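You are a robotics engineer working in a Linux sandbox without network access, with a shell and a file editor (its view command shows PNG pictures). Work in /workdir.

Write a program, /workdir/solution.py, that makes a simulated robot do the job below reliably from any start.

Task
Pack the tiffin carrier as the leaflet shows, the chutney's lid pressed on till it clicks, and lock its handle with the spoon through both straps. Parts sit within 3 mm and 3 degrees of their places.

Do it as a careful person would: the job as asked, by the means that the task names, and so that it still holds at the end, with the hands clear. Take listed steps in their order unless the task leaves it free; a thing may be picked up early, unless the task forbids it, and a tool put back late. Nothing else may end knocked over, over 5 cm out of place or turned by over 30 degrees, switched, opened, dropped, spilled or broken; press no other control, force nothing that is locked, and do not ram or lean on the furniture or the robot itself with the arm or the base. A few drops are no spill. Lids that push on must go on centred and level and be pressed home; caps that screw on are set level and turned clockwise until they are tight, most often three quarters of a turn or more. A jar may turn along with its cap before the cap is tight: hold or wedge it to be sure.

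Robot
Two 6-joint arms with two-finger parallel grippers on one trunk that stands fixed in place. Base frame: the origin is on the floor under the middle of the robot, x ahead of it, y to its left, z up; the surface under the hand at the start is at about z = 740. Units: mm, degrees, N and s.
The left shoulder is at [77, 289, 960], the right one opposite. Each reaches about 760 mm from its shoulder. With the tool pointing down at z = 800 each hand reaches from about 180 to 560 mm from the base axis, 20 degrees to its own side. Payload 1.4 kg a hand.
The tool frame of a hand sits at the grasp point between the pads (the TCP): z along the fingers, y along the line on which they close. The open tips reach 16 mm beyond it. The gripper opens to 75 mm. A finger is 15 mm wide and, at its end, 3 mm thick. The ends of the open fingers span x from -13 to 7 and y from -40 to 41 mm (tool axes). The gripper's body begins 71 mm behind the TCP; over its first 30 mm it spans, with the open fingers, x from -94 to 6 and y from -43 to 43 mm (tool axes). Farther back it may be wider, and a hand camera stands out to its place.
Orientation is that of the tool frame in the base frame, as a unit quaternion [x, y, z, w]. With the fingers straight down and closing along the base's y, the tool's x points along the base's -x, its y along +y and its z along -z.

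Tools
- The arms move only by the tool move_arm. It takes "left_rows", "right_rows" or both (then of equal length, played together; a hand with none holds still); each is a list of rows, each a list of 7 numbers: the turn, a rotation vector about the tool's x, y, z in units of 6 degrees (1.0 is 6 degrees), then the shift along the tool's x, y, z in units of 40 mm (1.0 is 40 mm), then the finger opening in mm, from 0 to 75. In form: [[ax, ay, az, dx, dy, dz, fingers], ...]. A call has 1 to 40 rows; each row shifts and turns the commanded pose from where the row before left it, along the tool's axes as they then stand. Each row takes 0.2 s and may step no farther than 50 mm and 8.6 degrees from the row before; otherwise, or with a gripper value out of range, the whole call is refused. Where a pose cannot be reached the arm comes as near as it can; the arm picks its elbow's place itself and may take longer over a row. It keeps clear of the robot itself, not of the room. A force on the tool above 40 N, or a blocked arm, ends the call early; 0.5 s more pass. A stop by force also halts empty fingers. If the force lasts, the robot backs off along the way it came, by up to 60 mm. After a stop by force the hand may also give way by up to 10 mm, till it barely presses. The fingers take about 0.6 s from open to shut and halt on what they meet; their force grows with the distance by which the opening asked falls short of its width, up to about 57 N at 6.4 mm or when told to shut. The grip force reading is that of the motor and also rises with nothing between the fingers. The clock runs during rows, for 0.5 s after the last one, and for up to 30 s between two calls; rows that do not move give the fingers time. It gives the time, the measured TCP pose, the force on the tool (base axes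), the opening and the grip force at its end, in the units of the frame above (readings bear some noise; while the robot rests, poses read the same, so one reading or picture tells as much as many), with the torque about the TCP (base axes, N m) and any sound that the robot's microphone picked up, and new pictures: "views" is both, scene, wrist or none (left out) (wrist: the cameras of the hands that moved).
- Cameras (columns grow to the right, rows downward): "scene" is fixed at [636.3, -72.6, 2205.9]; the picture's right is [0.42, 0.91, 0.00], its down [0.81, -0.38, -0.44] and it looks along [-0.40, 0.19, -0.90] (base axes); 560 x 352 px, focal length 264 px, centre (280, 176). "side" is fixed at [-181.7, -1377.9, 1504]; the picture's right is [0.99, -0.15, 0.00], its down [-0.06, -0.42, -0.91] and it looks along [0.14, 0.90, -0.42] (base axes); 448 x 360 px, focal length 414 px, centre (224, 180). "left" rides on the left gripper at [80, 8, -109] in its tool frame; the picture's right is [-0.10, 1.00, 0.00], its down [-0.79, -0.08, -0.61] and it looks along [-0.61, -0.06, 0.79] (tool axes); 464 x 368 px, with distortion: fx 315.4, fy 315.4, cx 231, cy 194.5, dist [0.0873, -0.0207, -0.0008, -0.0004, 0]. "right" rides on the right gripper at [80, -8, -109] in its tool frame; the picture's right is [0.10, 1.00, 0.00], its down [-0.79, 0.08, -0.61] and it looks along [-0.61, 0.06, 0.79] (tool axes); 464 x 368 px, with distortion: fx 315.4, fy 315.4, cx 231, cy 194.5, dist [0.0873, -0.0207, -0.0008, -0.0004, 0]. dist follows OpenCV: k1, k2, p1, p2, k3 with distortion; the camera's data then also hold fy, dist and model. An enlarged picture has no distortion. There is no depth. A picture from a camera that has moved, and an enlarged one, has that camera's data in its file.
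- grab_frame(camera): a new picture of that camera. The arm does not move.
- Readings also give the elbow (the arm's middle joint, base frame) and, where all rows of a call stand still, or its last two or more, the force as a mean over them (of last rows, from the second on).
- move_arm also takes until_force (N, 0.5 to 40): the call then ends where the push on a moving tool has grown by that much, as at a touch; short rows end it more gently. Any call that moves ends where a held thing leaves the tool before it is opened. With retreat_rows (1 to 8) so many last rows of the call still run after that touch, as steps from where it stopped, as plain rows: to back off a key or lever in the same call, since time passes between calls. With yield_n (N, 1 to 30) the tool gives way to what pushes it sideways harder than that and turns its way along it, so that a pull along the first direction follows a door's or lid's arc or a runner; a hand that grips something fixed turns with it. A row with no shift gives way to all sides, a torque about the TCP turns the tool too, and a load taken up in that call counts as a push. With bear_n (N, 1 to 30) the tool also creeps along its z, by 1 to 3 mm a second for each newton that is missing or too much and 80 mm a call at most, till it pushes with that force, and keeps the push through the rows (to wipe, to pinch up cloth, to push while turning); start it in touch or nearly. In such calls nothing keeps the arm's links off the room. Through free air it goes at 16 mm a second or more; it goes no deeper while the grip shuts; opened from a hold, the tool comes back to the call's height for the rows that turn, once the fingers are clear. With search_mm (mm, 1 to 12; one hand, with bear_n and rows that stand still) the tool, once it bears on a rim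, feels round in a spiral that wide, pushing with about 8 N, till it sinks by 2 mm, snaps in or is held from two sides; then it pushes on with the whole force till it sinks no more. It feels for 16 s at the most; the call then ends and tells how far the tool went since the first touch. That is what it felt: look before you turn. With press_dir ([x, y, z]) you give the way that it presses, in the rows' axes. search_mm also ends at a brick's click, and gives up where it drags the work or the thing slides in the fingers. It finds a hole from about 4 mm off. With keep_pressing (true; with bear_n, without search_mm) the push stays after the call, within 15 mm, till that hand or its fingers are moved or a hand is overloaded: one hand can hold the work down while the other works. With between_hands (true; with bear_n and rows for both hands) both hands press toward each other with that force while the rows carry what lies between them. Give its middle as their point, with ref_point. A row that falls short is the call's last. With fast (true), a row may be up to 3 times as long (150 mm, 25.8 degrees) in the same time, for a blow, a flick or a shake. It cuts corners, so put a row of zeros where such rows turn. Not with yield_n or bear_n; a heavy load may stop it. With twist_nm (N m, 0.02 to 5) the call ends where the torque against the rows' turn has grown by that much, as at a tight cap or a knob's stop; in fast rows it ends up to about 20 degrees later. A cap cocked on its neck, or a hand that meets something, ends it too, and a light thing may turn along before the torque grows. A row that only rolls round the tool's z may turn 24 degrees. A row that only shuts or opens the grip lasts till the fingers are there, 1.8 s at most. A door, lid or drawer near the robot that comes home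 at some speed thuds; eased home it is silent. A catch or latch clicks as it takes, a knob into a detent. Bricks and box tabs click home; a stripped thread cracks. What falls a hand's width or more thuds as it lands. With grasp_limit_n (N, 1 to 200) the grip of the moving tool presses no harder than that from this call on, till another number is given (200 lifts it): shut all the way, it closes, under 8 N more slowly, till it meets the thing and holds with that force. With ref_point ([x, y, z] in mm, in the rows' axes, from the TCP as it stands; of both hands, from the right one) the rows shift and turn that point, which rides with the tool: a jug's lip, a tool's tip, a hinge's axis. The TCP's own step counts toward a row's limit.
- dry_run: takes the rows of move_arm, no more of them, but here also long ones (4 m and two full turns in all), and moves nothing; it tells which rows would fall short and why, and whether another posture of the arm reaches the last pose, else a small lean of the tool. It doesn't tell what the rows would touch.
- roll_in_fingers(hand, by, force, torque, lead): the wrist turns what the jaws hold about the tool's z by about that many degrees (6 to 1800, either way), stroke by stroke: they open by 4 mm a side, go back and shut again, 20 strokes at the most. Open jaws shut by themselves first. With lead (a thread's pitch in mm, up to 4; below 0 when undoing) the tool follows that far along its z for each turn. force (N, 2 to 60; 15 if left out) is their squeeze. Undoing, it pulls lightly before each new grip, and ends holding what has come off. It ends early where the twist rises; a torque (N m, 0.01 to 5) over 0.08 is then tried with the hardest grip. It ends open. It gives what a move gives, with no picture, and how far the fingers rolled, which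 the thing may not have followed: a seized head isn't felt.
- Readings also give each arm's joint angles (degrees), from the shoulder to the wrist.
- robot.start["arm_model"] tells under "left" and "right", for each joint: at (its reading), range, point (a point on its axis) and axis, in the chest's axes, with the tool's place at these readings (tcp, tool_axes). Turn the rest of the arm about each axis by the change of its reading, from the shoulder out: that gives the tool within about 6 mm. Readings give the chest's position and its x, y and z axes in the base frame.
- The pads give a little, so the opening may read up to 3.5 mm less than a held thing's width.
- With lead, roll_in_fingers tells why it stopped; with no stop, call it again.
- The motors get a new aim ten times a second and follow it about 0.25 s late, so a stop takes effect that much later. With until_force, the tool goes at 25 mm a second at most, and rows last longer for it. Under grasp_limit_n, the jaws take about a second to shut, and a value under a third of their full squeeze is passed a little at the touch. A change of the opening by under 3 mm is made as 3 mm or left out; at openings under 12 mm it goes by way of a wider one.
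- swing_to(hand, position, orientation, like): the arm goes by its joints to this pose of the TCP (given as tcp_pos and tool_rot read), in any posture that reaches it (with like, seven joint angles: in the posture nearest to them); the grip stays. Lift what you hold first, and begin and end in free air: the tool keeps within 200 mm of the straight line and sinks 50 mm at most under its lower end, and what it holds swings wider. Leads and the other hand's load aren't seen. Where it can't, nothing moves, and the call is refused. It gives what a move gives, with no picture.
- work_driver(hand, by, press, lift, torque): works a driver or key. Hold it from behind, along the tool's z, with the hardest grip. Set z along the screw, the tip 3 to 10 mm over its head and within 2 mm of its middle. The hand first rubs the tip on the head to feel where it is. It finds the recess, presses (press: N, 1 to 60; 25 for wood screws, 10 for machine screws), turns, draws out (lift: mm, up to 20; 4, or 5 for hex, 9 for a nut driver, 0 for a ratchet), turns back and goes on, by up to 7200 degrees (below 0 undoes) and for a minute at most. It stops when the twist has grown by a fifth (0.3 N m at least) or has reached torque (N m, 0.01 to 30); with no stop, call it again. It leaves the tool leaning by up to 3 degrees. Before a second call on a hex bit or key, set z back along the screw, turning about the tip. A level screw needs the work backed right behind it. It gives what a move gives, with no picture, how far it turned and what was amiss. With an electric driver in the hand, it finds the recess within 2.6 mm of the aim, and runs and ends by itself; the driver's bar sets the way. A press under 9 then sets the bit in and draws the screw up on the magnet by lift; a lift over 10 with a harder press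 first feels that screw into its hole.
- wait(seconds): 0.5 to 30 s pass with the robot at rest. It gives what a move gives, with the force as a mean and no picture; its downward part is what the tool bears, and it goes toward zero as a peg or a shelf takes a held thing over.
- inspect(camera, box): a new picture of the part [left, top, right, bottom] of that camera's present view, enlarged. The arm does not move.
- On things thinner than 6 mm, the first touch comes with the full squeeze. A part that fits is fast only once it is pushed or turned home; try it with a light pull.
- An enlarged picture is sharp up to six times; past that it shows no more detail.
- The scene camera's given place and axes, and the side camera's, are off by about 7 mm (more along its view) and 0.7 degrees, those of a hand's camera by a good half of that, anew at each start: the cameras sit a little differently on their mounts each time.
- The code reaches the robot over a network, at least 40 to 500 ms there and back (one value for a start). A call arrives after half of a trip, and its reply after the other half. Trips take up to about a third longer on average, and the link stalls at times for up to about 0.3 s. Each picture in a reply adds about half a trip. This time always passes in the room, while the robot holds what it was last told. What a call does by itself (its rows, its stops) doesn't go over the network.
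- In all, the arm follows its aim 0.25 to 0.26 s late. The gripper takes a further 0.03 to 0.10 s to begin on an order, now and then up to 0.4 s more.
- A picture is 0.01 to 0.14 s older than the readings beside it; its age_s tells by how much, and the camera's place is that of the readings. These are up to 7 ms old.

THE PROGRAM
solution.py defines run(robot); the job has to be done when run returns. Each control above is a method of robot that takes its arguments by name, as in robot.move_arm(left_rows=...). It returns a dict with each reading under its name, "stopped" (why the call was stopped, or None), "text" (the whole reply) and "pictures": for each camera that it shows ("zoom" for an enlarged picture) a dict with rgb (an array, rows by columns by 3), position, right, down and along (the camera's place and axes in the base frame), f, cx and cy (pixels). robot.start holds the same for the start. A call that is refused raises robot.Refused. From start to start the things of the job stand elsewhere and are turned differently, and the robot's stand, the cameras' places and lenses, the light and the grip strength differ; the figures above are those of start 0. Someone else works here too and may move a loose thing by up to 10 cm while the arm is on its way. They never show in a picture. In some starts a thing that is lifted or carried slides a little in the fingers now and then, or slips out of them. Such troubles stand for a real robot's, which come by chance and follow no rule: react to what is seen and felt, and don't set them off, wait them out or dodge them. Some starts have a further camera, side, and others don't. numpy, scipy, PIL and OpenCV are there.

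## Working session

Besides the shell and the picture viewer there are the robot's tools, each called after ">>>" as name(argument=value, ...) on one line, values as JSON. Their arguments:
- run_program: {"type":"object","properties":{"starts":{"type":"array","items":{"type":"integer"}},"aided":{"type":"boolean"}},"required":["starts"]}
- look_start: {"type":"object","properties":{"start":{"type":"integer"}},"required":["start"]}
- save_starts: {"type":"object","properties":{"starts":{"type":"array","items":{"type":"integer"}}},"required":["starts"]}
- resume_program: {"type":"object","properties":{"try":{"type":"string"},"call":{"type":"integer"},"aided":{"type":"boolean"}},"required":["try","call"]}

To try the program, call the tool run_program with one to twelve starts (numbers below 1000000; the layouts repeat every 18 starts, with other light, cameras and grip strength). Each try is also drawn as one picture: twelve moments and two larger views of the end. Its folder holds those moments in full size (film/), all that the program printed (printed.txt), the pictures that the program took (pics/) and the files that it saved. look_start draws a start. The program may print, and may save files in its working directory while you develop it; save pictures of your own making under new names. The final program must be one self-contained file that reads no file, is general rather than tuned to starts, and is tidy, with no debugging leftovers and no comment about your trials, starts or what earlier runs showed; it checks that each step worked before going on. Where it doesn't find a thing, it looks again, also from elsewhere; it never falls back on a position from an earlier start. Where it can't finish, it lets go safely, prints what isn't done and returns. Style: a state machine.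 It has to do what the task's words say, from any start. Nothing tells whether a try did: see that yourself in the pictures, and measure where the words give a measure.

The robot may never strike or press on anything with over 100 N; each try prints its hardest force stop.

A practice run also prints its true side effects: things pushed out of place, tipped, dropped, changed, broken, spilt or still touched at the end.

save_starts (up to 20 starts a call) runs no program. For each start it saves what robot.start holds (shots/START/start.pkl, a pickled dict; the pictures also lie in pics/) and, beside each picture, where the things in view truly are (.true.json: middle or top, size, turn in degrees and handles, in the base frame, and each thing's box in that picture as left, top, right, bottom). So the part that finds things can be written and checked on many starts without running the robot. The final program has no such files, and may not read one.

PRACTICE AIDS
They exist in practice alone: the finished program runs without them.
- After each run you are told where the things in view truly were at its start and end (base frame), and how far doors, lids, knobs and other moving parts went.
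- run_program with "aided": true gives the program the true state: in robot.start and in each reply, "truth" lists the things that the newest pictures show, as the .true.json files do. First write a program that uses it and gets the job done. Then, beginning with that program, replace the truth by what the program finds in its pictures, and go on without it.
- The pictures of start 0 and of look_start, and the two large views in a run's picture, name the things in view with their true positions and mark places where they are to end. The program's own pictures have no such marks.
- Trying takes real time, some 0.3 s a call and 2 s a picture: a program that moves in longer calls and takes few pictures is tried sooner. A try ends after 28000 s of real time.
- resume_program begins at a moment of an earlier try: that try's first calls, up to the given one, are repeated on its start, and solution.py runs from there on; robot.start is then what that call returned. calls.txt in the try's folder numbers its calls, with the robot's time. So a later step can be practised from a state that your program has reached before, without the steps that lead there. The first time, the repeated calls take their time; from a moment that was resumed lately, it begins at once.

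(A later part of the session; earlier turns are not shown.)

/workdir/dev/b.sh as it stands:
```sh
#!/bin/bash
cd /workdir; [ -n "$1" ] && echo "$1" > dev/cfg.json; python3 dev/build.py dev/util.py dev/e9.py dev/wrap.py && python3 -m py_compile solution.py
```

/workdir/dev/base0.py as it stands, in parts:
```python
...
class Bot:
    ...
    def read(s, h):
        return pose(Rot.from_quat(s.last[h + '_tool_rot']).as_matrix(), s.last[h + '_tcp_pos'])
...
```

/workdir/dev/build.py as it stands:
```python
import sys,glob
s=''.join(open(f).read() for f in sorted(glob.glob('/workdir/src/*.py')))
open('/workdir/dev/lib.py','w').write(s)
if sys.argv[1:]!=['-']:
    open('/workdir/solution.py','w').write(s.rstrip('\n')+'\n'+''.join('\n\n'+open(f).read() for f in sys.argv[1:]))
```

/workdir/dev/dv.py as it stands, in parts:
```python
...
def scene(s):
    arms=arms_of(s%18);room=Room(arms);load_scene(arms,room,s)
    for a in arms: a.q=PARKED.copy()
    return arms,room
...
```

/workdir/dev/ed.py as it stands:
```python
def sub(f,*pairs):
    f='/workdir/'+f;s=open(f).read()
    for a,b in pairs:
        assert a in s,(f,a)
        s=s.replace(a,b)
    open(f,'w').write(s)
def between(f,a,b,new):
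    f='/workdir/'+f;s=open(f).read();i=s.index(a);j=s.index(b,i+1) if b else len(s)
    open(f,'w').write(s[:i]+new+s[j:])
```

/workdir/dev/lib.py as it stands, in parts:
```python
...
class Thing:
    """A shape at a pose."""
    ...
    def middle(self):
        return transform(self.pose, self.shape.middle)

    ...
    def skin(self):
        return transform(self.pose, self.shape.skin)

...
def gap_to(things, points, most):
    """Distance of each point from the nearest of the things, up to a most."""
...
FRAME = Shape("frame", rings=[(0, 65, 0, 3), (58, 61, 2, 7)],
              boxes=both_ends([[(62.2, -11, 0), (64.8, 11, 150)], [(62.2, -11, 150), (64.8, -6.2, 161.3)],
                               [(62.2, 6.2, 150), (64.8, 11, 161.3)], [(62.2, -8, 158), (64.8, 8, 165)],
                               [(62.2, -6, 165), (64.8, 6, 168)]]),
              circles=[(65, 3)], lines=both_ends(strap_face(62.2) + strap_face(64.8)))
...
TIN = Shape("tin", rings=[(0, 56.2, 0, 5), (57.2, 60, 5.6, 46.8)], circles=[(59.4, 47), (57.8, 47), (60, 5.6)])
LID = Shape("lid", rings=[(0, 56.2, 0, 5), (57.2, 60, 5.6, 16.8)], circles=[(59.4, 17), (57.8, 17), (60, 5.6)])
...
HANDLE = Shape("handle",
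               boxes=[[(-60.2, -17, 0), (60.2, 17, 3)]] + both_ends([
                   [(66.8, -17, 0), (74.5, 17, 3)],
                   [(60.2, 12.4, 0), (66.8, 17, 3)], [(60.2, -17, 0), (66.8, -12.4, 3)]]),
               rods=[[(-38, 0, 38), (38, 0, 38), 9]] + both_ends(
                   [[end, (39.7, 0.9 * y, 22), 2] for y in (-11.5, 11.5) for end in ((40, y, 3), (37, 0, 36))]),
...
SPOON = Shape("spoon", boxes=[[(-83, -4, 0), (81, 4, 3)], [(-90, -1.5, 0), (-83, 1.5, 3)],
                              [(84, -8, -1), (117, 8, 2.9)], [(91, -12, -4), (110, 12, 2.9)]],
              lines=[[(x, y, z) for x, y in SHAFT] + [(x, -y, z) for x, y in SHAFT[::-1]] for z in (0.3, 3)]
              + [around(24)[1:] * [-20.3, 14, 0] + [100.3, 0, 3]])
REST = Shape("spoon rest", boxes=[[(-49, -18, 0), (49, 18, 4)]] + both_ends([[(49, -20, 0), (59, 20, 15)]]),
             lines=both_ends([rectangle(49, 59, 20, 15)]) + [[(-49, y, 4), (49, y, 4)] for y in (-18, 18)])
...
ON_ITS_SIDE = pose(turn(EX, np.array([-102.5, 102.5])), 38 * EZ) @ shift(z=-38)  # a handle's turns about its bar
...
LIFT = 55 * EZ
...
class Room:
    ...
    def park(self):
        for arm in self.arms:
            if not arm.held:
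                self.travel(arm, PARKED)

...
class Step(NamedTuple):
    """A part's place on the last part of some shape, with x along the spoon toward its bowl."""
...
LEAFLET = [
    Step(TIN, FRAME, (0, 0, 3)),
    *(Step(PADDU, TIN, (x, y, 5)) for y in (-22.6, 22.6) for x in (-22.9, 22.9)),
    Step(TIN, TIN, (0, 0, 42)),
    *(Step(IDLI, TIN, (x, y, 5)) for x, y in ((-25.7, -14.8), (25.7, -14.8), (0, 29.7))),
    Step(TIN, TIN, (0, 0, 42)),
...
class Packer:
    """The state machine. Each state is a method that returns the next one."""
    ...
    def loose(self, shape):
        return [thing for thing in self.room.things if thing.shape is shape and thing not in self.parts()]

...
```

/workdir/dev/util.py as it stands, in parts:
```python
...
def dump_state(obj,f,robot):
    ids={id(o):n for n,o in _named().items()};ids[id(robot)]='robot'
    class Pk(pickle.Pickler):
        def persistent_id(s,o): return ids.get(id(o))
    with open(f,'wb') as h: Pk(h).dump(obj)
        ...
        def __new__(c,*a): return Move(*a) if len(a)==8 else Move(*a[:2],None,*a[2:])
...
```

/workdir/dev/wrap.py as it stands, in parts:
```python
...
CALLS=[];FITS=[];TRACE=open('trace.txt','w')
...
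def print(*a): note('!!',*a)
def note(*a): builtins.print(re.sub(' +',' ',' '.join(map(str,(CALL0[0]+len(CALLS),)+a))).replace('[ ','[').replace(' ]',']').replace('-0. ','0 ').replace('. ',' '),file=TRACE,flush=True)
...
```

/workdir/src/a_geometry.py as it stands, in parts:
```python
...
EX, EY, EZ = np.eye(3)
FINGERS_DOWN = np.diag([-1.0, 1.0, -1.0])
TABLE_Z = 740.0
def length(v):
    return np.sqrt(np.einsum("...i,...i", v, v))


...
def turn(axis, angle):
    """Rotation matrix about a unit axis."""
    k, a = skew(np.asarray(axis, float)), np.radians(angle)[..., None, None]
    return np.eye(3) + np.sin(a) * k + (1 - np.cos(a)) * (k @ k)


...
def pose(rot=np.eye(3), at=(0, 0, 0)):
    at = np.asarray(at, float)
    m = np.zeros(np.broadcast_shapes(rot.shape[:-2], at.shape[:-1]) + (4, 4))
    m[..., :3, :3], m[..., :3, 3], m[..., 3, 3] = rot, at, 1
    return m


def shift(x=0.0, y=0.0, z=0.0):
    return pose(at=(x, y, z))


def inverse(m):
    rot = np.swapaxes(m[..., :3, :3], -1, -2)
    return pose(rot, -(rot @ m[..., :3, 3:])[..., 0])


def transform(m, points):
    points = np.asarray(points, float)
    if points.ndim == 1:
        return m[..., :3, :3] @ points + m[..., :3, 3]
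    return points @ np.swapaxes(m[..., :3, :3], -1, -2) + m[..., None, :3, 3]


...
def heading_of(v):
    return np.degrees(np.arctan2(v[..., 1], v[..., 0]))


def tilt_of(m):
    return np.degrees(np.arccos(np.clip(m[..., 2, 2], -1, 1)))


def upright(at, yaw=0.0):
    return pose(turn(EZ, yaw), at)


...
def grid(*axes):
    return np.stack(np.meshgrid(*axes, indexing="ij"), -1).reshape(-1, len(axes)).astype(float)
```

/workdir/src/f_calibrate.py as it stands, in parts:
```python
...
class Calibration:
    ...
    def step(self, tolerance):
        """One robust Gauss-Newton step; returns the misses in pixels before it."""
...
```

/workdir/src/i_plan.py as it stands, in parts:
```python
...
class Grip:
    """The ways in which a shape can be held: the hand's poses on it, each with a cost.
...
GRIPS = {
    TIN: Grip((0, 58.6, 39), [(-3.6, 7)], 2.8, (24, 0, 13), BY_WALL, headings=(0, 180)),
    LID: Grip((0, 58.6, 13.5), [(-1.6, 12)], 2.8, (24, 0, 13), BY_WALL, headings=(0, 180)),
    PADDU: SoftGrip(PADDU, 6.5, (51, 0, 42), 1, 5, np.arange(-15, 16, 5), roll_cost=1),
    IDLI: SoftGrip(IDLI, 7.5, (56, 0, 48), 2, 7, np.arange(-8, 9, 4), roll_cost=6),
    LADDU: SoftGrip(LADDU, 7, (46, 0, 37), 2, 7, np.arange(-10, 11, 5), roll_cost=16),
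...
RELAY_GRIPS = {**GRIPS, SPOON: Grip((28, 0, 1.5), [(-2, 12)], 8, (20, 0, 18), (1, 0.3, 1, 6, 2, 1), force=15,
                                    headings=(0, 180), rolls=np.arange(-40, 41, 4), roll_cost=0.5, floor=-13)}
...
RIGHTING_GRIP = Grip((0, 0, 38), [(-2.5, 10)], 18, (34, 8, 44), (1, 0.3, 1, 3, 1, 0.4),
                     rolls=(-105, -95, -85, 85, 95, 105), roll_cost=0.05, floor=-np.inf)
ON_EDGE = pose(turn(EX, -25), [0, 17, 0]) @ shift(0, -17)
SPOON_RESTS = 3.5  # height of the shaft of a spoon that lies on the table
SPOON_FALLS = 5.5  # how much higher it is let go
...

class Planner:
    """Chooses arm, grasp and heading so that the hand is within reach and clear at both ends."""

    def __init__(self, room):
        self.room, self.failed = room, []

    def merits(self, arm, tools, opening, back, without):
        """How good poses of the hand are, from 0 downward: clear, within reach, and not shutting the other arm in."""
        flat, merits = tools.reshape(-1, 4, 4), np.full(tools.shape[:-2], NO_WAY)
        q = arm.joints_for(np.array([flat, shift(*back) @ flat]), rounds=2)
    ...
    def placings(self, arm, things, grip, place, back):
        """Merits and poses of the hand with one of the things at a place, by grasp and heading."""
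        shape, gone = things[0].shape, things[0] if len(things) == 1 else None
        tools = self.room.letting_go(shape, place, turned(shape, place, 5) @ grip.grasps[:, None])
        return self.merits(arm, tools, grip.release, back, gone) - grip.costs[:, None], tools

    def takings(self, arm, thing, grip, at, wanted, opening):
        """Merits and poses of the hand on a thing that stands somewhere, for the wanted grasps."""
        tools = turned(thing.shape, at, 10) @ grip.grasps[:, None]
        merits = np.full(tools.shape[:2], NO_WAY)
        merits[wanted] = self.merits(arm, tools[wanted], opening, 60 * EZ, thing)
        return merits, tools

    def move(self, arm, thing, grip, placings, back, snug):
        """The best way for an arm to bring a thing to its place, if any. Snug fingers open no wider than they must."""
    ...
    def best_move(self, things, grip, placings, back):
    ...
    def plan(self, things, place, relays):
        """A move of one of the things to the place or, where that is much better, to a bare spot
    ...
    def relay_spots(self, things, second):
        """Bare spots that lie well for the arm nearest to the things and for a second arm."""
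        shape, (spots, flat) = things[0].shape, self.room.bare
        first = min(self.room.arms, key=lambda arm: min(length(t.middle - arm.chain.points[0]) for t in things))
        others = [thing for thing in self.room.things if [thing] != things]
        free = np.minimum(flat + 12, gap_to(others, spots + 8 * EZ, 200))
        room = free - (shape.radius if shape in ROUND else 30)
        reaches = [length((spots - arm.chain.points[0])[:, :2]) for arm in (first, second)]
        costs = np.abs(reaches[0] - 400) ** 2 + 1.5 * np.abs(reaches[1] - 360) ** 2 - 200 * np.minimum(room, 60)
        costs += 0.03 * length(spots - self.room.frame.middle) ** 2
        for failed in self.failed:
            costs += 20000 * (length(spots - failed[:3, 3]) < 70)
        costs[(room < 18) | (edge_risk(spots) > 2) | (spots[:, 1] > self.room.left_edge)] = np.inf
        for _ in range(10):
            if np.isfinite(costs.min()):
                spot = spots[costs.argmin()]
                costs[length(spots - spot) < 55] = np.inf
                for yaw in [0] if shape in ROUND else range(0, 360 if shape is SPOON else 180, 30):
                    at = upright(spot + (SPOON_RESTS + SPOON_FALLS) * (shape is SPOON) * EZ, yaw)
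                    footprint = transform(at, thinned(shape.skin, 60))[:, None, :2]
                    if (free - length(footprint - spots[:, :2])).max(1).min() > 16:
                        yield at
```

```bash
cd /workdir; for d in runs/*; do n=$(ls $d | grep -c state); [ $n -gt 0 ] && echo -n "${d#runs/}:$n "; done; echo; sed -n 260,280p src/i_plan.py; cat src/c_arm.py | sed -n 1,314p
```

```text
039_start1:174 039_start2:213 039_start5:69 039_start6:217 040_start2:73 041_start21:196 041_start22:193 041_start29:184 042_start21:22 043_start21:29 044_start25:4 044_start26:4 044_start27:108 044_start28:4 044_start30:81 044_start31:157 044_start32:174 044_start34:150 045_start23:150 045_start33:130 045_start35:135 045_start36:143 045_start39:10 045_start44:129 045_start46:144 045_start47:195 045_start50:73 046_start37:141 046_start38:89 046_start41:108 046_start43:106 046_start45:124 046_start46:98 046_start47:3 046_start48:3 046_start49:120 046_start50:93 046_start51:140 046_start52:4 047_start57:3 047_start58:225 047_start60:130 047_start61:4 047_start63:76 047_start64:95 047_start65:162 047_start66:4 047_start67:48 047_start68:158 047_start69:70 047_start70:169 
        return direct, True

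    def relay(self, things, second, onward, to_beat):
        """The best move, if any, to a bare spot from which a second arm goes on with grasps of some merits."""
        shape, best = things[0].shape, None
        grip, fallen = GRIPS[shape], shape is HANDLE and tilt_of(things[0].pose) > 60
        relay_grip, lean = (RIGHTING_GRIP, ON_EDGE) if fallen else (RELAY_GRIPS[shape], np.eye(4))
        for spot in self.relay_spots(things, second):
            resting = shift(z=-SPOON_FALLS * (shape is SPOON)) @ spot
            taking = self.takings(second, things[0], grip, resting, onward > onward.max() - 2, grip.approach + 4)[0]
            rest = (taking.max(1) + onward).max()
            if rest > to_beat:
                at_spot = {arm: self.placings(arm, things, relay_grip, spot @ lean, LIFT) for arm in self.room.arms}
                move = self.best_move(things, relay_grip, at_spot, LIFT)
                if move and move.merit + rest > to_beat:
                    best, to_beat = move, move.merit + rest + 1
        return best

    def relay_spots(self, things, second):
        """Bare spots that lie well for the arm nearest to the things and for a second arm."""
        shape, (spots, flat) = things[0].shape, self.room.bare
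# ----------------------------------------------------------------------------------------------
# Arms
# ----------------------------------------------------------------------------------------------

JOINTS = [0, 1, 3, 4, 5, 6]                                  # the third reading is no real joint
FRICTION_LAG = np.array([0.24, 0.27, 0.2, 0.27, 0.33, 0.3])  # degrees that a joint trails its aim
LOADED_LAG = np.array([0, 0.05, 0.05, 0.2, 0.4, 0])          # further degrees for each N m on it
GEAR_PLAY = np.array([0.16, 0.03, 0.015, 0.02, 0.05, 0.04])  # degrees that a link trails its motor
DROOP = np.array([0, 0, 0, 0.09, 0.06, 0.01])                # degrees of play that weight takes up
FLEX = np.array([0, 0.04, 0.055, 0.25, 0.66, 0.48])          # degrees per N m behind the motor
MOST_BASE_ERROR = 8.0                                        # degrees that it amounts to in a joint
STIFFNESS = np.array([1.4, 1.4, 1.4, 0.175, 0.175, 0.175])   # N m per degree of the motors' springs
AIM_JITTER = np.repeat([0.7, 0.12], 3)                       # scatter of the tool's aim in each row
AIM_DOUBT = np.repeat([2.0, 0.35], 3)                        # how well it is known after a stop
LINK_MASSES = (1.47, 0.98, 0.47, 0.4, 0.65)


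class Chain:
    """Kinematics of one arm: base swivel, three parallel hinges, wrist swivel and roll."""

    def __init__(self, model, chest):
        self.zero = np.array(model["at"])[JOINTS]
        self.limits = np.array(model["range"])[JOINTS]
        self.points = np.array(model["point"])[JOINTS] + chest
        self.axes = unit(np.array(model["axis"])[JOINTS])
        rot = Rotation.from_matrix(np.transpose(model["tool_axes"])).as_matrix()
        self.tool = pose(rot, np.array(model["tcp"]) + chest)
        square = np.array([0.0, 0, 90, 90, 90, 0])
        self.tool, self.points, self.axes = self.frames(square)
        self.zero = square

    def frames(self, q):
        """Tool pose, and a point and the axis of each joint."""
        m, points, axes = np.broadcast_to(np.eye(4), q.shape[:-1] + (4, 4)), [], []
        for i, (point, axis) in enumerate(zip(self.points, self.axes)):
            points.append(transform(m, point))
            axes.append(m[..., :3, :3] @ axis)
            rot = turn(axis, q[..., i] - self.zero[i])
            m = m @ pose(rot, point - rot @ point)
        return m @ self.tool, np.stack(points, -2), np.stack(axes, -2)

    def forward(self, q):
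        return self.frames(q)[0]

    def jacobian(self, q, point):
        """Shift of a point on the hand, and the hand's turn, per degree of each joint."""
        _, points, axes = self.frames(q)
        return np.swapaxes(np.concatenate([np.radians(np.cross(axes, point - points)), axes], -1), -1, -2)

    def backward(self, tool):
        """Joint angles with the elbow up; nan where the arm is too short."""
        base, shoulder, elbow, hinge, swivel, roll = self.points
        centre = np.array([roll[0], roll[1], swivel[2]])
        wrist = transform(tool, transform(inverse(self.tool), centre))
        azimuth = heading_of(wrist - base)
        rot = turn(EZ, -azimuth) @ tool[..., :3, :3] @ self.tool[:3, :3].T
        lean = np.arctan2(rot[..., 0, 2], rot[..., 2, 2])
        side = -np.degrees(np.arcsin(np.clip(rot[..., 1, 2], -1, 1)))
        spin = np.degrees(np.arctan2(rot[..., 1, 0], rot[..., 1, 1]))
        drop = hinge[2] - centre[2]
        out = length((wrist - base)[..., :2]) + drop * np.sin(lean) - (shoulder[0] - base[0])
        up = wrist[..., 2] + drop * np.cos(lean) - shoulder[2]
        upper, fore, span = length(elbow - shoulder), length(hinge - elbow), np.hypot(out, up)
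        with np.errstate(invalid="ignore"):
            lift = np.arctan2(out, up) - np.arccos((upper**2 + span**2 - fore**2) / (2 * upper * span))
            bend = np.arccos((span**2 - upper**2 - fore**2) / (2 * upper * fore))
        bend = bend - np.arctan2(*(hinge - elbow)[[0, 2]])
        angles = [azimuth * np.sign(self.axes[0, 2]), np.degrees(lift), np.degrees(bend),
                  np.degrees(lean - lift - bend), side * np.sign(self.axes[4, 0]),
                  spin * np.sign(self.axes[5, 2])]
        return self.zero + np.stack(angles, -1)

    def weight_torques(self, q):
        tool, points, axes = self.frames(q)
        middles = (points[..., 1:3, :] + points[..., 2:4, :]) / 2
        hand = transform(tool, [-35, 0, -100])
        centres = [middles[..., 0, :], middles[..., 1, :], points[..., 4, :], points[..., 5, :], hand]
        torques = np.zeros(q.shape)
        for link, (mass, centre) in enumerate(zip(LINK_MASSES, centres), 2):
            lever = np.cross(axes, centre[..., None, :] - points)[..., 2] / 1000
            torques[..., :link] -= 9.81 * mass * lever[..., :link]
        return torques


class Arm:
    """One arm. Its poses are true ones: the calibration is applied to the motors' readings."""

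    def __init__(self, robot, side):
        self.robot, self.side = robot, side
        self.sign = 1 if side == "left" else -1
        model = robot.start["arm_model"][side]
        self.chain = Chain(model, np.round(robot.start["chest position"]))
        self.q = np.array(model["at"])[JOINTS]
        self.read_mount = inverse(self.chain.forward(self.q)) @ camera_pose(robot.start["pictures"][side])
        self.mount = self.read_mount.copy()
        self.offsets, self.base_error, self.flex = np.zeros(6), np.zeros(6), FLEX.copy()
        self.play, self.levelling = np.zeros(6), np.eye(4)
        self.aim, self.lag, self.load = self.q.copy(), FRICTION_LAG.copy(), 0.0
        self.doubt = np.diag(np.r_[AIM_DOUBT, np.full(6, 0.06), 0] ** 2)
        self.opening, self.way_back, self.trail = 75.0, [], []
        self.twin, self.held, self.grip, self.grasp = None, None, None, None
        self.read(robot.start)
        self.first_view = View(self, robot.start["pictures"][side])

    # Readings

    def read(self, reply):
        """Takes in a reply; the rounded joint angles are sharpened with the tool's pose."""
        q = np.array(reply[self.side + "_joint angles"])[JOINTS]
        rot = Rotation.from_quat(reply[self.side + "_tool_rot"]).as_matrix()
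        tool = pose(rot, reply[self.side + "_tcp_pos"])
        weights = np.array([0.3, 0.3, 0.3, 0.6, 0.6, 0.6])
        jac = self.chain.jacobian(q, tool[:3, 3]) * weights[:, None]
        miss = twist_between(self.chain.forward(q), tool) * weights
        q = q + np.linalg.solve(jac.T @ jac + np.eye(6), jac.T @ miss)
        self.play = np.clip(self.play - (q - self.q), -GEAR_PLAY, GEAR_PLAY)
        self.q, self.reply = q, reply
        self.width, self.squeeze = reply[self.side + "_gripper_width"], reply[self.side + "_finger_force"]

    def link_angles(self, q, play=0.0):
        """The true angles behind the motors' readings."""
        torques = self.chain.weight_torques(q)
        base = np.linalg.solve(self.chain.jacobian(q, self.chain.points[0]), self.base_error)
        base /= np.maximum(1, np.abs(base).max(-1, keepdims=True) / MOST_BASE_ERROR)
        return q + self.offsets + base + self.flex * torques + DROOP * np.tanh(torques / 0.02) + play

    def pose_at(self, q, play=0.0):
        return self.levelling @ self.chain.forward(self.link_angles(q, play))

    @property
    def pose(self):
        return self.pose_at(self.q, self.play)

    def margin(self, q):
        """Degrees left to the nearest end of a motor's or a link's range, or to a nearly straight elbow."""
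        angles, (low, high) = np.array([q, self.link_angles(q)]), self.chain.limits.T
        room = np.minimum(angles - low, high - angles).min((0, -1))
        return np.nan_to_num(np.minimum(room, (q[..., 2] - 32) / 2), nan=-99)

    def joints_for(self, tool, rounds=5):
        links = self.chain.backward(inverse(self.levelling) @ tool)
        q = links - self.offsets
        for _ in range(rounds):
            q = q + links - self.link_angles(q)
        return q

    # Motion

    def send(self, aims, **options):
        """Plays joint aims as rows of move_arm."""
        tools = self.chain.forward(np.vstack([self.aim, aims]))
        steps = inverse(tools[:-1]) @ tools[1:]
        rows = np.c_[to_rotvec(steps[:, :3, :3]) / 6, steps[:, :3, 3] / 40,
                     np.full(len(steps), self.opening)]
        for first in range(0, len(rows), 40):
            chunk = {self.side + "_rows": rows[first:first + 40].tolist()}
            leaning = "leant on" in self.reply["text"]
            self.read(self.robot.move_arm(**chunk, **options))
            self.twin.read(self.reply)
            self.aim = aims[first:first + 40][-1].copy()
            if self.reply["stopped"] or "out of reach" in self.reply["text"]:
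                for arm in (self, self.twin):
                    arm.aim = arm.q.copy()
                    arm.doubt[:6, :6] += np.diag(AIM_DOUBT**2)
                raise Setback("the %s arm was stopped: %s" % (self.side, self.reply["stopped"] or "out of reach"))
            if "leant on" in self.reply["text"] and not leaning:
                raise Setback("the %s arm touches something" % self.side)
            if self.held and not self.grip.holds(self):
                raise Setback("the %s has slipped out of the fingers" % self.held.shape.name)

    def sag(self, q):
        """Degrees by which each joint gives way for a newton of load."""
        return np.degrees(self.chain.jacobian(q, self.chain.forward(q)[:3, 3])[2]) / 1000 / STIFFNESS

    def jitter(self):
        """Covariance of where the joints come to rest after a move."""
        by_aim = np.linalg.inv(self.chain.jacobian(self.q, self.chain.forward(self.q)[:3, 3])) * AIM_JITTER
        return by_aim @ by_aim.T + 0.08**2 * np.eye(6)

    def follow(self, path):
        """Moves through joint angles, aiming ahead of each moving joint by its friction lag."""
        start = self.q
        moves = np.diff(np.vstack([start, path]), axis=0)
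        ways = np.sign(moves) * (np.abs(moves).sum(0) > 0.03)
        lags = self.lag + LOADED_LAG * np.abs(self.chain.weight_torques(path))
        aims = np.clip(path + ways * lags + self.load * self.sag(path[-1]), *(self.chain.limits + [1, -1]).T)
        aims = in_rows(self.chain, np.vstack([self.aim, aims]))
        self.send(np.vstack([aims, aims[-1] + 0.003, aims[-1]]))
        self.learn(ways[-1], lags[-1], self.q - start)
        self.play = np.where(np.abs(moves[-1]) > 2 * GEAR_PLAY, -GEAR_PLAY * ways[-1], self.play)

    def learn(self, ways, lags, moved):
        """Kalman update, from the joints that were to move, of the commanded pose (which the robot
        does not tell), of the friction lags and of the load."""
        used, sag, jitter = np.flatnonzero(ways), self.sag(self.q), self.jitter()
        by_aim = np.linalg.inv(self.chain.jacobian(self.q, np.array([400, 0, 800])))
        effect = np.c_[by_aim, np.diag(ways), sag]
        self.doubt += np.diag(np.r_[AIM_DOUBT / 35, np.full(6, 0.002), 0] ** 2)
        spread = effect @ self.doubt @ effect.T + jitter
        usual = np.sqrt(np.diag(spread))
        surprise = self.aim - self.q - self.load * sag - ways * (lags - 0.5 * usual * (np.abs(moved) < 0.04))
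        if not self.way_back and length((surprise / usual)[used]) > 6:
            self.aim = self.aim - surprise
            self.doubt[:6, :6] += np.diag(AIM_DOUBT**2)
            return
        gain = self.doubt @ effect[used].T @ np.linalg.inv(spread[np.ix_(used, used)])
        change = gain @ np.clip(surprise, -2 * usual, 2 * usual)[used]
        self.doubt -= gain @ effect[used] @ self.doubt
        self.aim, self.lag, self.load = self.aim - by_aim @ change[:6], self.lag + change[6:12], self.load + change[12]

    def correction(self, miss, point, weights):
        """The joint step against a miss that moves only those joints which are worth their jitter."""
        links, jitter = self.link_angles(self.q), self.jitter()
        gearing = (self.link_angles(self.q + np.eye(6)) - links).T
        jac = weights @ self.chain.jacobian(links, transform(self.pose, point)) @ gearing
        best, step = np.inf, np.zeros(6)
        for used in grid(*[(0, 1)] * 6)[1:]:
            part = jac * used
            candidate = np.linalg.solve(part.T @ part + 1e-3 * np.eye(6), part.T @ miss)
            cost = np.sum((miss - part @ candidate) ** 2) + 0.5 * np.trace(part @ jitter @ part.T)
            if cost < best:
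                best, step = cost, candidate
        return step + np.where(step != 0, self.play + GEAR_PLAY * np.sign(step), 0)

    def settle(self, goal, within, point=(0, 0, 0), tries=14, loose=np.zeros(3)):
        """Brings a point of the hand to its goal by small corrections. A miss in the loose direction counts less."""
        ref, weights = pose(at=point), np.diag([1, 1, 1, 1.2, 1.2, 1.2])
        weights[:3, :3] -= 0.6 * np.outer(loose, loose)
        for attempt in range(tries):
            miss = weights @ twist_between(self.pose @ ref, goal @ ref)
            if max(length(miss[:3]), 0.7 * length(miss[3:])) < within * (1 + 0.04 * attempt):
                break
            self.follow((self.q + self.correction(miss, point, weights))[None])

    def glide(self, goal, step=15.0):
        """Moves the hand along a straight line."""
        start = self.pose
        twist = twist_between(start, goal)
        count = int(max(length(twist[:3]) / step, length(twist[3:]) / 4)) + 1
        path = self.joints_for(nudged(start, np.linspace(0, 1, count + 1)[1:, None] * twist))
        if self.margin(path).min() < -4:
            raise Setback("the %s arm cannot reach there" % self.side)
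        travel = path[-1] - self.q - self.play
        still = np.abs(path - self.q - self.play).max(0) < 0.12
        self.follow(np.where(still, self.q, path + GEAR_PLAY * np.sign(travel)))

    def creep(self, goal, stride, within, point=(0, 0, 0), tries=3):
        """Moves a point of the hand along a straight line, bringing it back into line after each
        stride. False if something bars the way."""
        travel = (goal - self.pose)[:3, 3]
        way = travel / max(length(travel), 8)
        for share in np.linspace(1, 0, int(length(travel) / stride) + 2)[1:]:
            stop = shift(*-share * travel) @ goal
            self.glide(stop, step=5)
            reached = self.pose
            self.settle(stop, within, point, tries, way)
            if min(transform(stop - [reached, self.pose], point) @ way) > 4:
                return False
        return True

    def swing(self, *postures, step=5.0):
        """Moves along straight lines in joint space."""
        self.follow(joint_path([self.q, *postures], step)[1:])

    def bear(self, rest, point, force):
        """From joint angles at which a point of the hand touches something, winds up the joints'
        springs so that the point pushes with a force."""
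        jac = self.chain.jacobian(self.link_angles(rest), transform(self.pose_at(rest), point))
        aim = rest + np.degrees(jac[:3]).T @ force / 1000 / STIFFNESS
        self.send(in_rows(self.chain, np.linspace(self.aim, aim, 6)[[0, 1, 2, 3, 4, 5, 5, 5]]))

    def fingers(self, opening, force=200):
        """Moves the fingers, with the joints' springs let down so that friction holds the arm still."""
        self.opening = float(np.clip(opening, 0, 75))
        for _ in range(3):
            rest = self.q + self.load / 2 * self.sag(self.q)
            with suppress(Setback):
                self.send(in_rows(self.chain, np.array([self.aim] + 5 * [rest])), grasp_limit_n=force)
                break
        self.load = self.doubt[12] = self.doubt[:, 12] = 0.0
        self.doubt[12, 12] = 1.0

    # Camera

    def look(self):
        return View(self, self.robot.grab_frame(camera=self.side)["pictures"][self.side])

    def look_at(self, points):
        """An enlarged picture of some points, with at most four pixels to the millimetre."""
        first, size = self.first_view, np.array(self.first_view.rgb.shape[1::-1])
        local = transform(inverse(self.pose @ self.mount), points)
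        pixels = np.clip(first.project(transform(first.pose, local)), 0, size)
        share = max(((np.ptp(pixels, axis=0) + 44) / size).max(), first.focal / (4 * length(local).mean()))
        half = size * np.clip(share, 0.18, 1) / 2
        middle = np.clip((pixels.min(0) + pixels.max(0)) / 2, half, size - half)
        box = np.rint([*(middle - half), *(middle + half)]).astype(int).tolist()
        return View(self, self.robot.inspect(camera=self.side, box=box)["pictures"]["zoom"])


def joint_path(postures, step):
    parts = [np.asarray(postures[0], float)[None]]
    for a, b in itertools.pairwise(np.asarray(postures, float)):
        parts.append(np.linspace(a, b, int(np.abs(b - a).max() / step) + 2)[1:])
    return np.vstack(parts)


def in_rows(chain, aims):
    """Subdivides joint aims so that no step is too long for a row. The first aim is left out."""
    tools = chain.forward(aims)
    steps = inverse(tools[:-1]) @ tools[1:]
    counts = np.maximum(length(steps[:, :3, 3]) / 42, length(to_rotvec(steps[:, :3, :3])) / 7.5)
    return np.vstack([np.linspace(a, b, int(n) + 2)[1:] for a, b, n in zip(aims, aims[1:], counts)])
```

```bash
cd /workdir; python3 - <<'EOF'
import sys;sys.path.insert(0,'/workdir/dev')
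from ed import sub
sub('src/i_plan.py',
('''ON_EDGE = pose(turn(EX, -25), [0, 17, 0]) @ shift(0, -17)
''','''ON_EDGE = [pose(turn(EX, -25 * side), 17 * side * EY) @ shift(y=-17 * side) for side in (1, -1)]
'''),
('relay_grip, lean = (RIGHTING_GRIP, ON_EDGE) if fallen else (RELAY_GRIPS[shape], np.eye(4))','relay_grip, leans = (RIGHTING_GRIP, ON_EDGE) if fallen else (RELAY_GRIPS[shape], [np.eye(4)])'),
('''        for spot in self.relay_spots(things, second):
            resting''','''        for spot, lean in itertools.product(self.relay_spots(things, second), leans):
            resting'''))
EOF
grep -n "def shift\|^EX" -A2 src/a_geometry.py
cat > dev/t84.py <<'EOF'
from dv import *
def hpr(T):
    h,r,p=Rotation.from_matrix(T[:3,:3]@FINGERS_DOWN).as_euler('ZXY',degrees=True);return '%d,%d,%d'%(round(h),round(-p),round(r))
rng=np.random.default_rng(1)
for s in (0,3,4,7,8,11,13,17):
    arms,room=scene(s);room.left_edge=max(t.skin[:,1].max() for t in room.things);pl=Planner(room);F=room.frame.pose
    room.things=[t for t in room.things if t.shape in(FRAME,HANDLE,REST,SPOON)]+[Thing(x,F@shift(z=3+42*i)) for i,x in enumerate((TIN,TIN,TIN,LID))]
    h,=[t for t in room.things if t.shape is HANDLE];h0=h.pose[:3,3].copy();print(s,F[:2,3])
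    for k in range(3):
        while 1:
            s=rng.uniform(0,1);xy=(h0*s+(1-s)*F[:3,3])[:2]+rng.normal(size=2)*50
            h.pose=upright([*xy,TABLE_Z-29],rng.uniform(0,360))@ON_ITS_SIDE[0]
            if gap_to([t for t in room.things if t is not h],h.skin,30).min()>25: break
        m,direct=pl.plan([h],F@shift(z=146),0)
        tk=[pl.takings(a,h,RIGHTING_GRIP,h.pose,np.ones(len(RIGHTING_GRIP.grasps),bool),38) for a in arms]
        best=[(round(t.max(),1),hpr(T.reshape(-1,4,4)[t.argmax()])) for t,T in tk]
        print('   ',xy.round(),m and '%s %.1f %s %s'%(m.arm.side,m.merit,hpr(m.to_thing[-1]),hpr(m.to_place[-1])) or best)
EOF
export OMP_NUM_THREADS=1 OPENBLAS_NUM_THREADS=1; python3 dev/build.py -; time python3 dev/t84.py
```

```text
22:EX, EY, EZ = np.eye(3)
23-FINGERS_DOWN = np.diag([-1.0, 1.0, -1.0])
24-TABLE_Z = 740.0
--
63:def shift(x=0.0, y=0.0, z=0.0):
64-    return pose(at=(x, y, z))
65-
0 [400.63  45.54]
    [523. 145.] left -2.3 -18,5,-7 -30,5,70
    [502. 136.] [(np.float64(-99.0), '14,155,27'), (np.float64(-99.0), '14,155,27')]
    [506. 232.] left -1.8 -7,0,-7 -60,0,70
3 [478.65 -59.65]
    [559. 184.] left -1.9 -80,0,7 0,0,-70
    [519.  88.] [(np.float64(-2.5), '-136,15,3'), (np.float64(-99.0), '44,155,28')]
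    [722. 176.] [(np.float64(-99.0), '-166,155,27'), (np.float64(-99.0), '-166,155,27')]
4 [466.81  67.17]
    [585. 226.] [(np.float64(-0.1), '-58,15,3'), (np.float64(-99.0), '122,155,27')]
    [658. 240.] [(np.float64(-99.0), '-111,155,27'), (np.float64(-99.0), '-111,155,27')]
    [585. 264.] left -5.6 -52,20,-7 0,20,70
7 [486.32 158.67]
    [552. 295.] left -4.6 -81,20,8 0,20,-70
    [574. 442.] [(np.float64(-0.6), '-38,20,3'), (np.float64(-99.0), '142,155,27')]
    [483. 365.] left -1.8 58,0,8 30,0,-70
8 [454.78  82.73]
    [552. 221.] left -2.3 -37,5,8 0,5,-70
    [604. 201.] [(np.float64(-1.4), '-125,-15,3'), (np.float64(-99.0), '55,155,28')]
    [598. 205.] [(np.float64(-0.6), '112,-25,-3'), (np.float64(-99.0), '112,155,27')]
11 [500.3  10.6]
    [718. 198.] [(np.float64(-99.0), '-45,155,28'), (np.float64(-99.0), '-45,155,28')]
    [616.  92.] [(np.float64(-1.3), '-19,30,-2'), (np.float64(-99.0), '-19,155,28')]
    [692. 191.] [(np.float64(-99.0), '35,155,28'), (np.float64(-99.0), '35,155,28')]
13 [445.65 113.83]
    [572. 374.] left -2.8 28,10,-7 0,10,70
    [611. 249.] left -7.1 2,20,8 30,20,-70
    [573. 324.] left -3.6 9,15,8 30,15,-70
17 [419.18  84.03]
    [510. 357.] left -1.8 -97,0,8 30,0,-70
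    [562. 267.] left -3.7 45,15,8 0,15,-70
    [519. 292.] left -1.9 -38,0,8 0,0,-70
real	3m25.217s
user	3m16.691s
sys	0m6.333s
```

```bash
cd /workdir; python3 - <<'EOF'
import sys;sys.path.insert(0,'/workdir/dev')
from ed import sub
sub('src/i_plan.py',
('''        """Bare spots that lie well for the arm nearest to the things and for a second arm."""
''','''        """Bare spots that lie well for the arm nearest to the things and for a second arm. A hand that sets a
        handle upright lies almost level, so it needs them farther out."""
'''),
('''        reaches = [length((spots - arm.chain.points[0])[:, :2]) for arm in (first, second)]
''','''        reaches = [length((spots - arm.chain.points[0])[:, :2]) - 150 * fallen(things[0]) for arm in (first, second)]
'''),
('''        shape, best = things[0].shape, None
        grip, fallen = GRIPS[shape], shape is HANDLE and tilt_of(things[0].pose) > 60
''','''        shape, grip, best = things[0].shape, GRIPS[things[0].shape], None
'''),
('ON_EDGE) if fallen else','ON_EDGE) if fallen(things[0]) else'),
('''class Planner:
''','''def fallen(thing):
    return thing.shape is HANDLE and tilt_of(thing.pose) > 60


class Planner:
'''))
EOF
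cat > dev/x_knock.py <<'EOF'
def knock_plan(p):
    h,=p.loose(HANDLE);g=Grip((0,0,38),[(-4,8)],18,(40,8,50),GRIPS[HANDLE].slack,rolls=np.arange(-40,41,10),roll_cost=.1)
    others=[t for t in p.room.things if t is not h];h0=h.pose;first=None;n=0
    for spot in p.planner.relay_spots([h],p.arms[0]):
      for s in (1,-1):
        lean=pose(turn(EX,-65*s),[0,17*s,2])@shift(0,-17*s)
        if spot[0,3]<260 or gap_to(others,transform(spot,grid(range(-75,76,10),[30*s,50*s,75*s],[8])),30).min()<12: continue
        at=spot@pose(turn(EX,-102.5*s),[0,17*s,0])@shift(0,-17*s)
        if p.planner.takings(p.arms[0],h,RIGHTING_GRIP,at,np.ones(len(RIGHTING_GRIP.grasps),bool),38)[0].max()<-2: continue
        m=p.planner.best_move([h],g,{a:p.planner.placings(a,[h],g,spot@lean,LIFT) for a in p.arms[:1]},LIFT)
        if m: return m
EOF
cat > dev/x_handle.py <<'EOF'
import traceback
exec(open('/workdir/dev/x_knock.py').read());room=p.room
def drive(state,until):
    while state and len(CALLS)<420:
        if state==p.choose and not p.missing and not p.unchecked and until(): return
        if state==p.fetch: m=p.move;note('## MOVE',m.thing.shape.name,m.arm.side[0],hpr(m.to_thing[-1]),hpr(m.to_place[-1]),m.to_place[-1][:3,3],'m%.1f'%m.merit,p.direct)
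        n=state.__name__;note('--',n);dump_state((p,n),'state%04d_%s.pkl'%(len(CALLS),n),robot);state=p.step(state)
        if n=='search' and not p.missing: note('## found',room.things[-1].middle,'tilt %.0f'%tilt_of(room.things[-1].pose))
try:
    LEAFLET[:]=[LEAFLET[0],LEAFLET[5],LEAFLET[9],Step(LID,TIN,(0,0,42)),LEAFLET[15]]
    drive(p.choose,lambda:len(p.packed)>=2)
    room.park();p.number=4;p.move=knock_plan(p);p.direct=False;p.way=p.move.to_place;p.goal=p.way[-1]@inverse(p.move.grasp)
    state=p.fetch
    while state!=p.release: note('--',state.__name__);state=state()
    p.move.arm.grip=RIGHTING_GRIP
    drive(state,lambda:True)
    for _ in range(3):
        if fallen(p.loose(HANDLE)[0]): room.park();p.number=4;drive(p.plan,lambda:True)
except Exception: note('## exc',traceback.format_exc()[-300:])
state=None
EOF
cat > dev/t83.py <<'EOF'
from dv import *
exec(open('/workdir/dev/x_knock.py').read())
for s in (0,3,4,7,8,11,13,17):
    arms,room=scene(s);room.left_edge=max(t.skin[:,1].max() for t in room.things);p=Packer.__new__(Packer);p.room,p.arms,p.planner,p.packed=room,arms,Planner(room),{};F=room.frame.pose
    for i,t in enumerate(sorted(p.loose(TIN),key=lambda t:t.middle[0])[:2]): t.pose=F@shift(z=3+42*i)
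    m=knock_plan(p);print(s,m and m.to_place[-1][:3,3],end=' ')
    if not m: continue
    h=m.thing;at=m.to_place[-1]@inverse(m.grasp);bar=transform(at,38*EZ)
    h.pose=min(upright([*bar[:2],TABLE_Z-29],heading_of(at[:3,0]))@ON_ITS_SIDE,key=lambda a:length((a-at)[:3,3]))
    m,d=p.planner.plan([h],F@shift(z=146),0);print(m and round(m.merit,1))
EOF
export OMP_NUM_THREADS=1 OPENBLAS_NUM_THREADS=1; python3 dev/build.py -; (python3 dev/t84.py | grep -c left > /tmp/t84.out &) ; time python3 dev/t83.py; cat /tmp/t84.out
```

```text
0 [551.72 283.81 781.57] -3.8
3 [311.32 109.19 778.95] -2.2
4 [345.55 200.26 779.71] -1.8
7 [286.   549.19 778.06] -1.8
8 [363.23 411.79 775.98] -1.8
11 [366.27 224.23 776.69] -1.8
13 [268.28 303.81 781.57] -2.1
17 [289.36 414.47 781.41] -2.1
real	0m46.186s
user	0m44.500s
sys	0m1.275s
```

```bash
cd /workdir; sleep 100; cat /tmp/t84.out; dev/b.sh '{"setbacks":14,"first":"x_handle.py"}'
```

```text
(no output)
```

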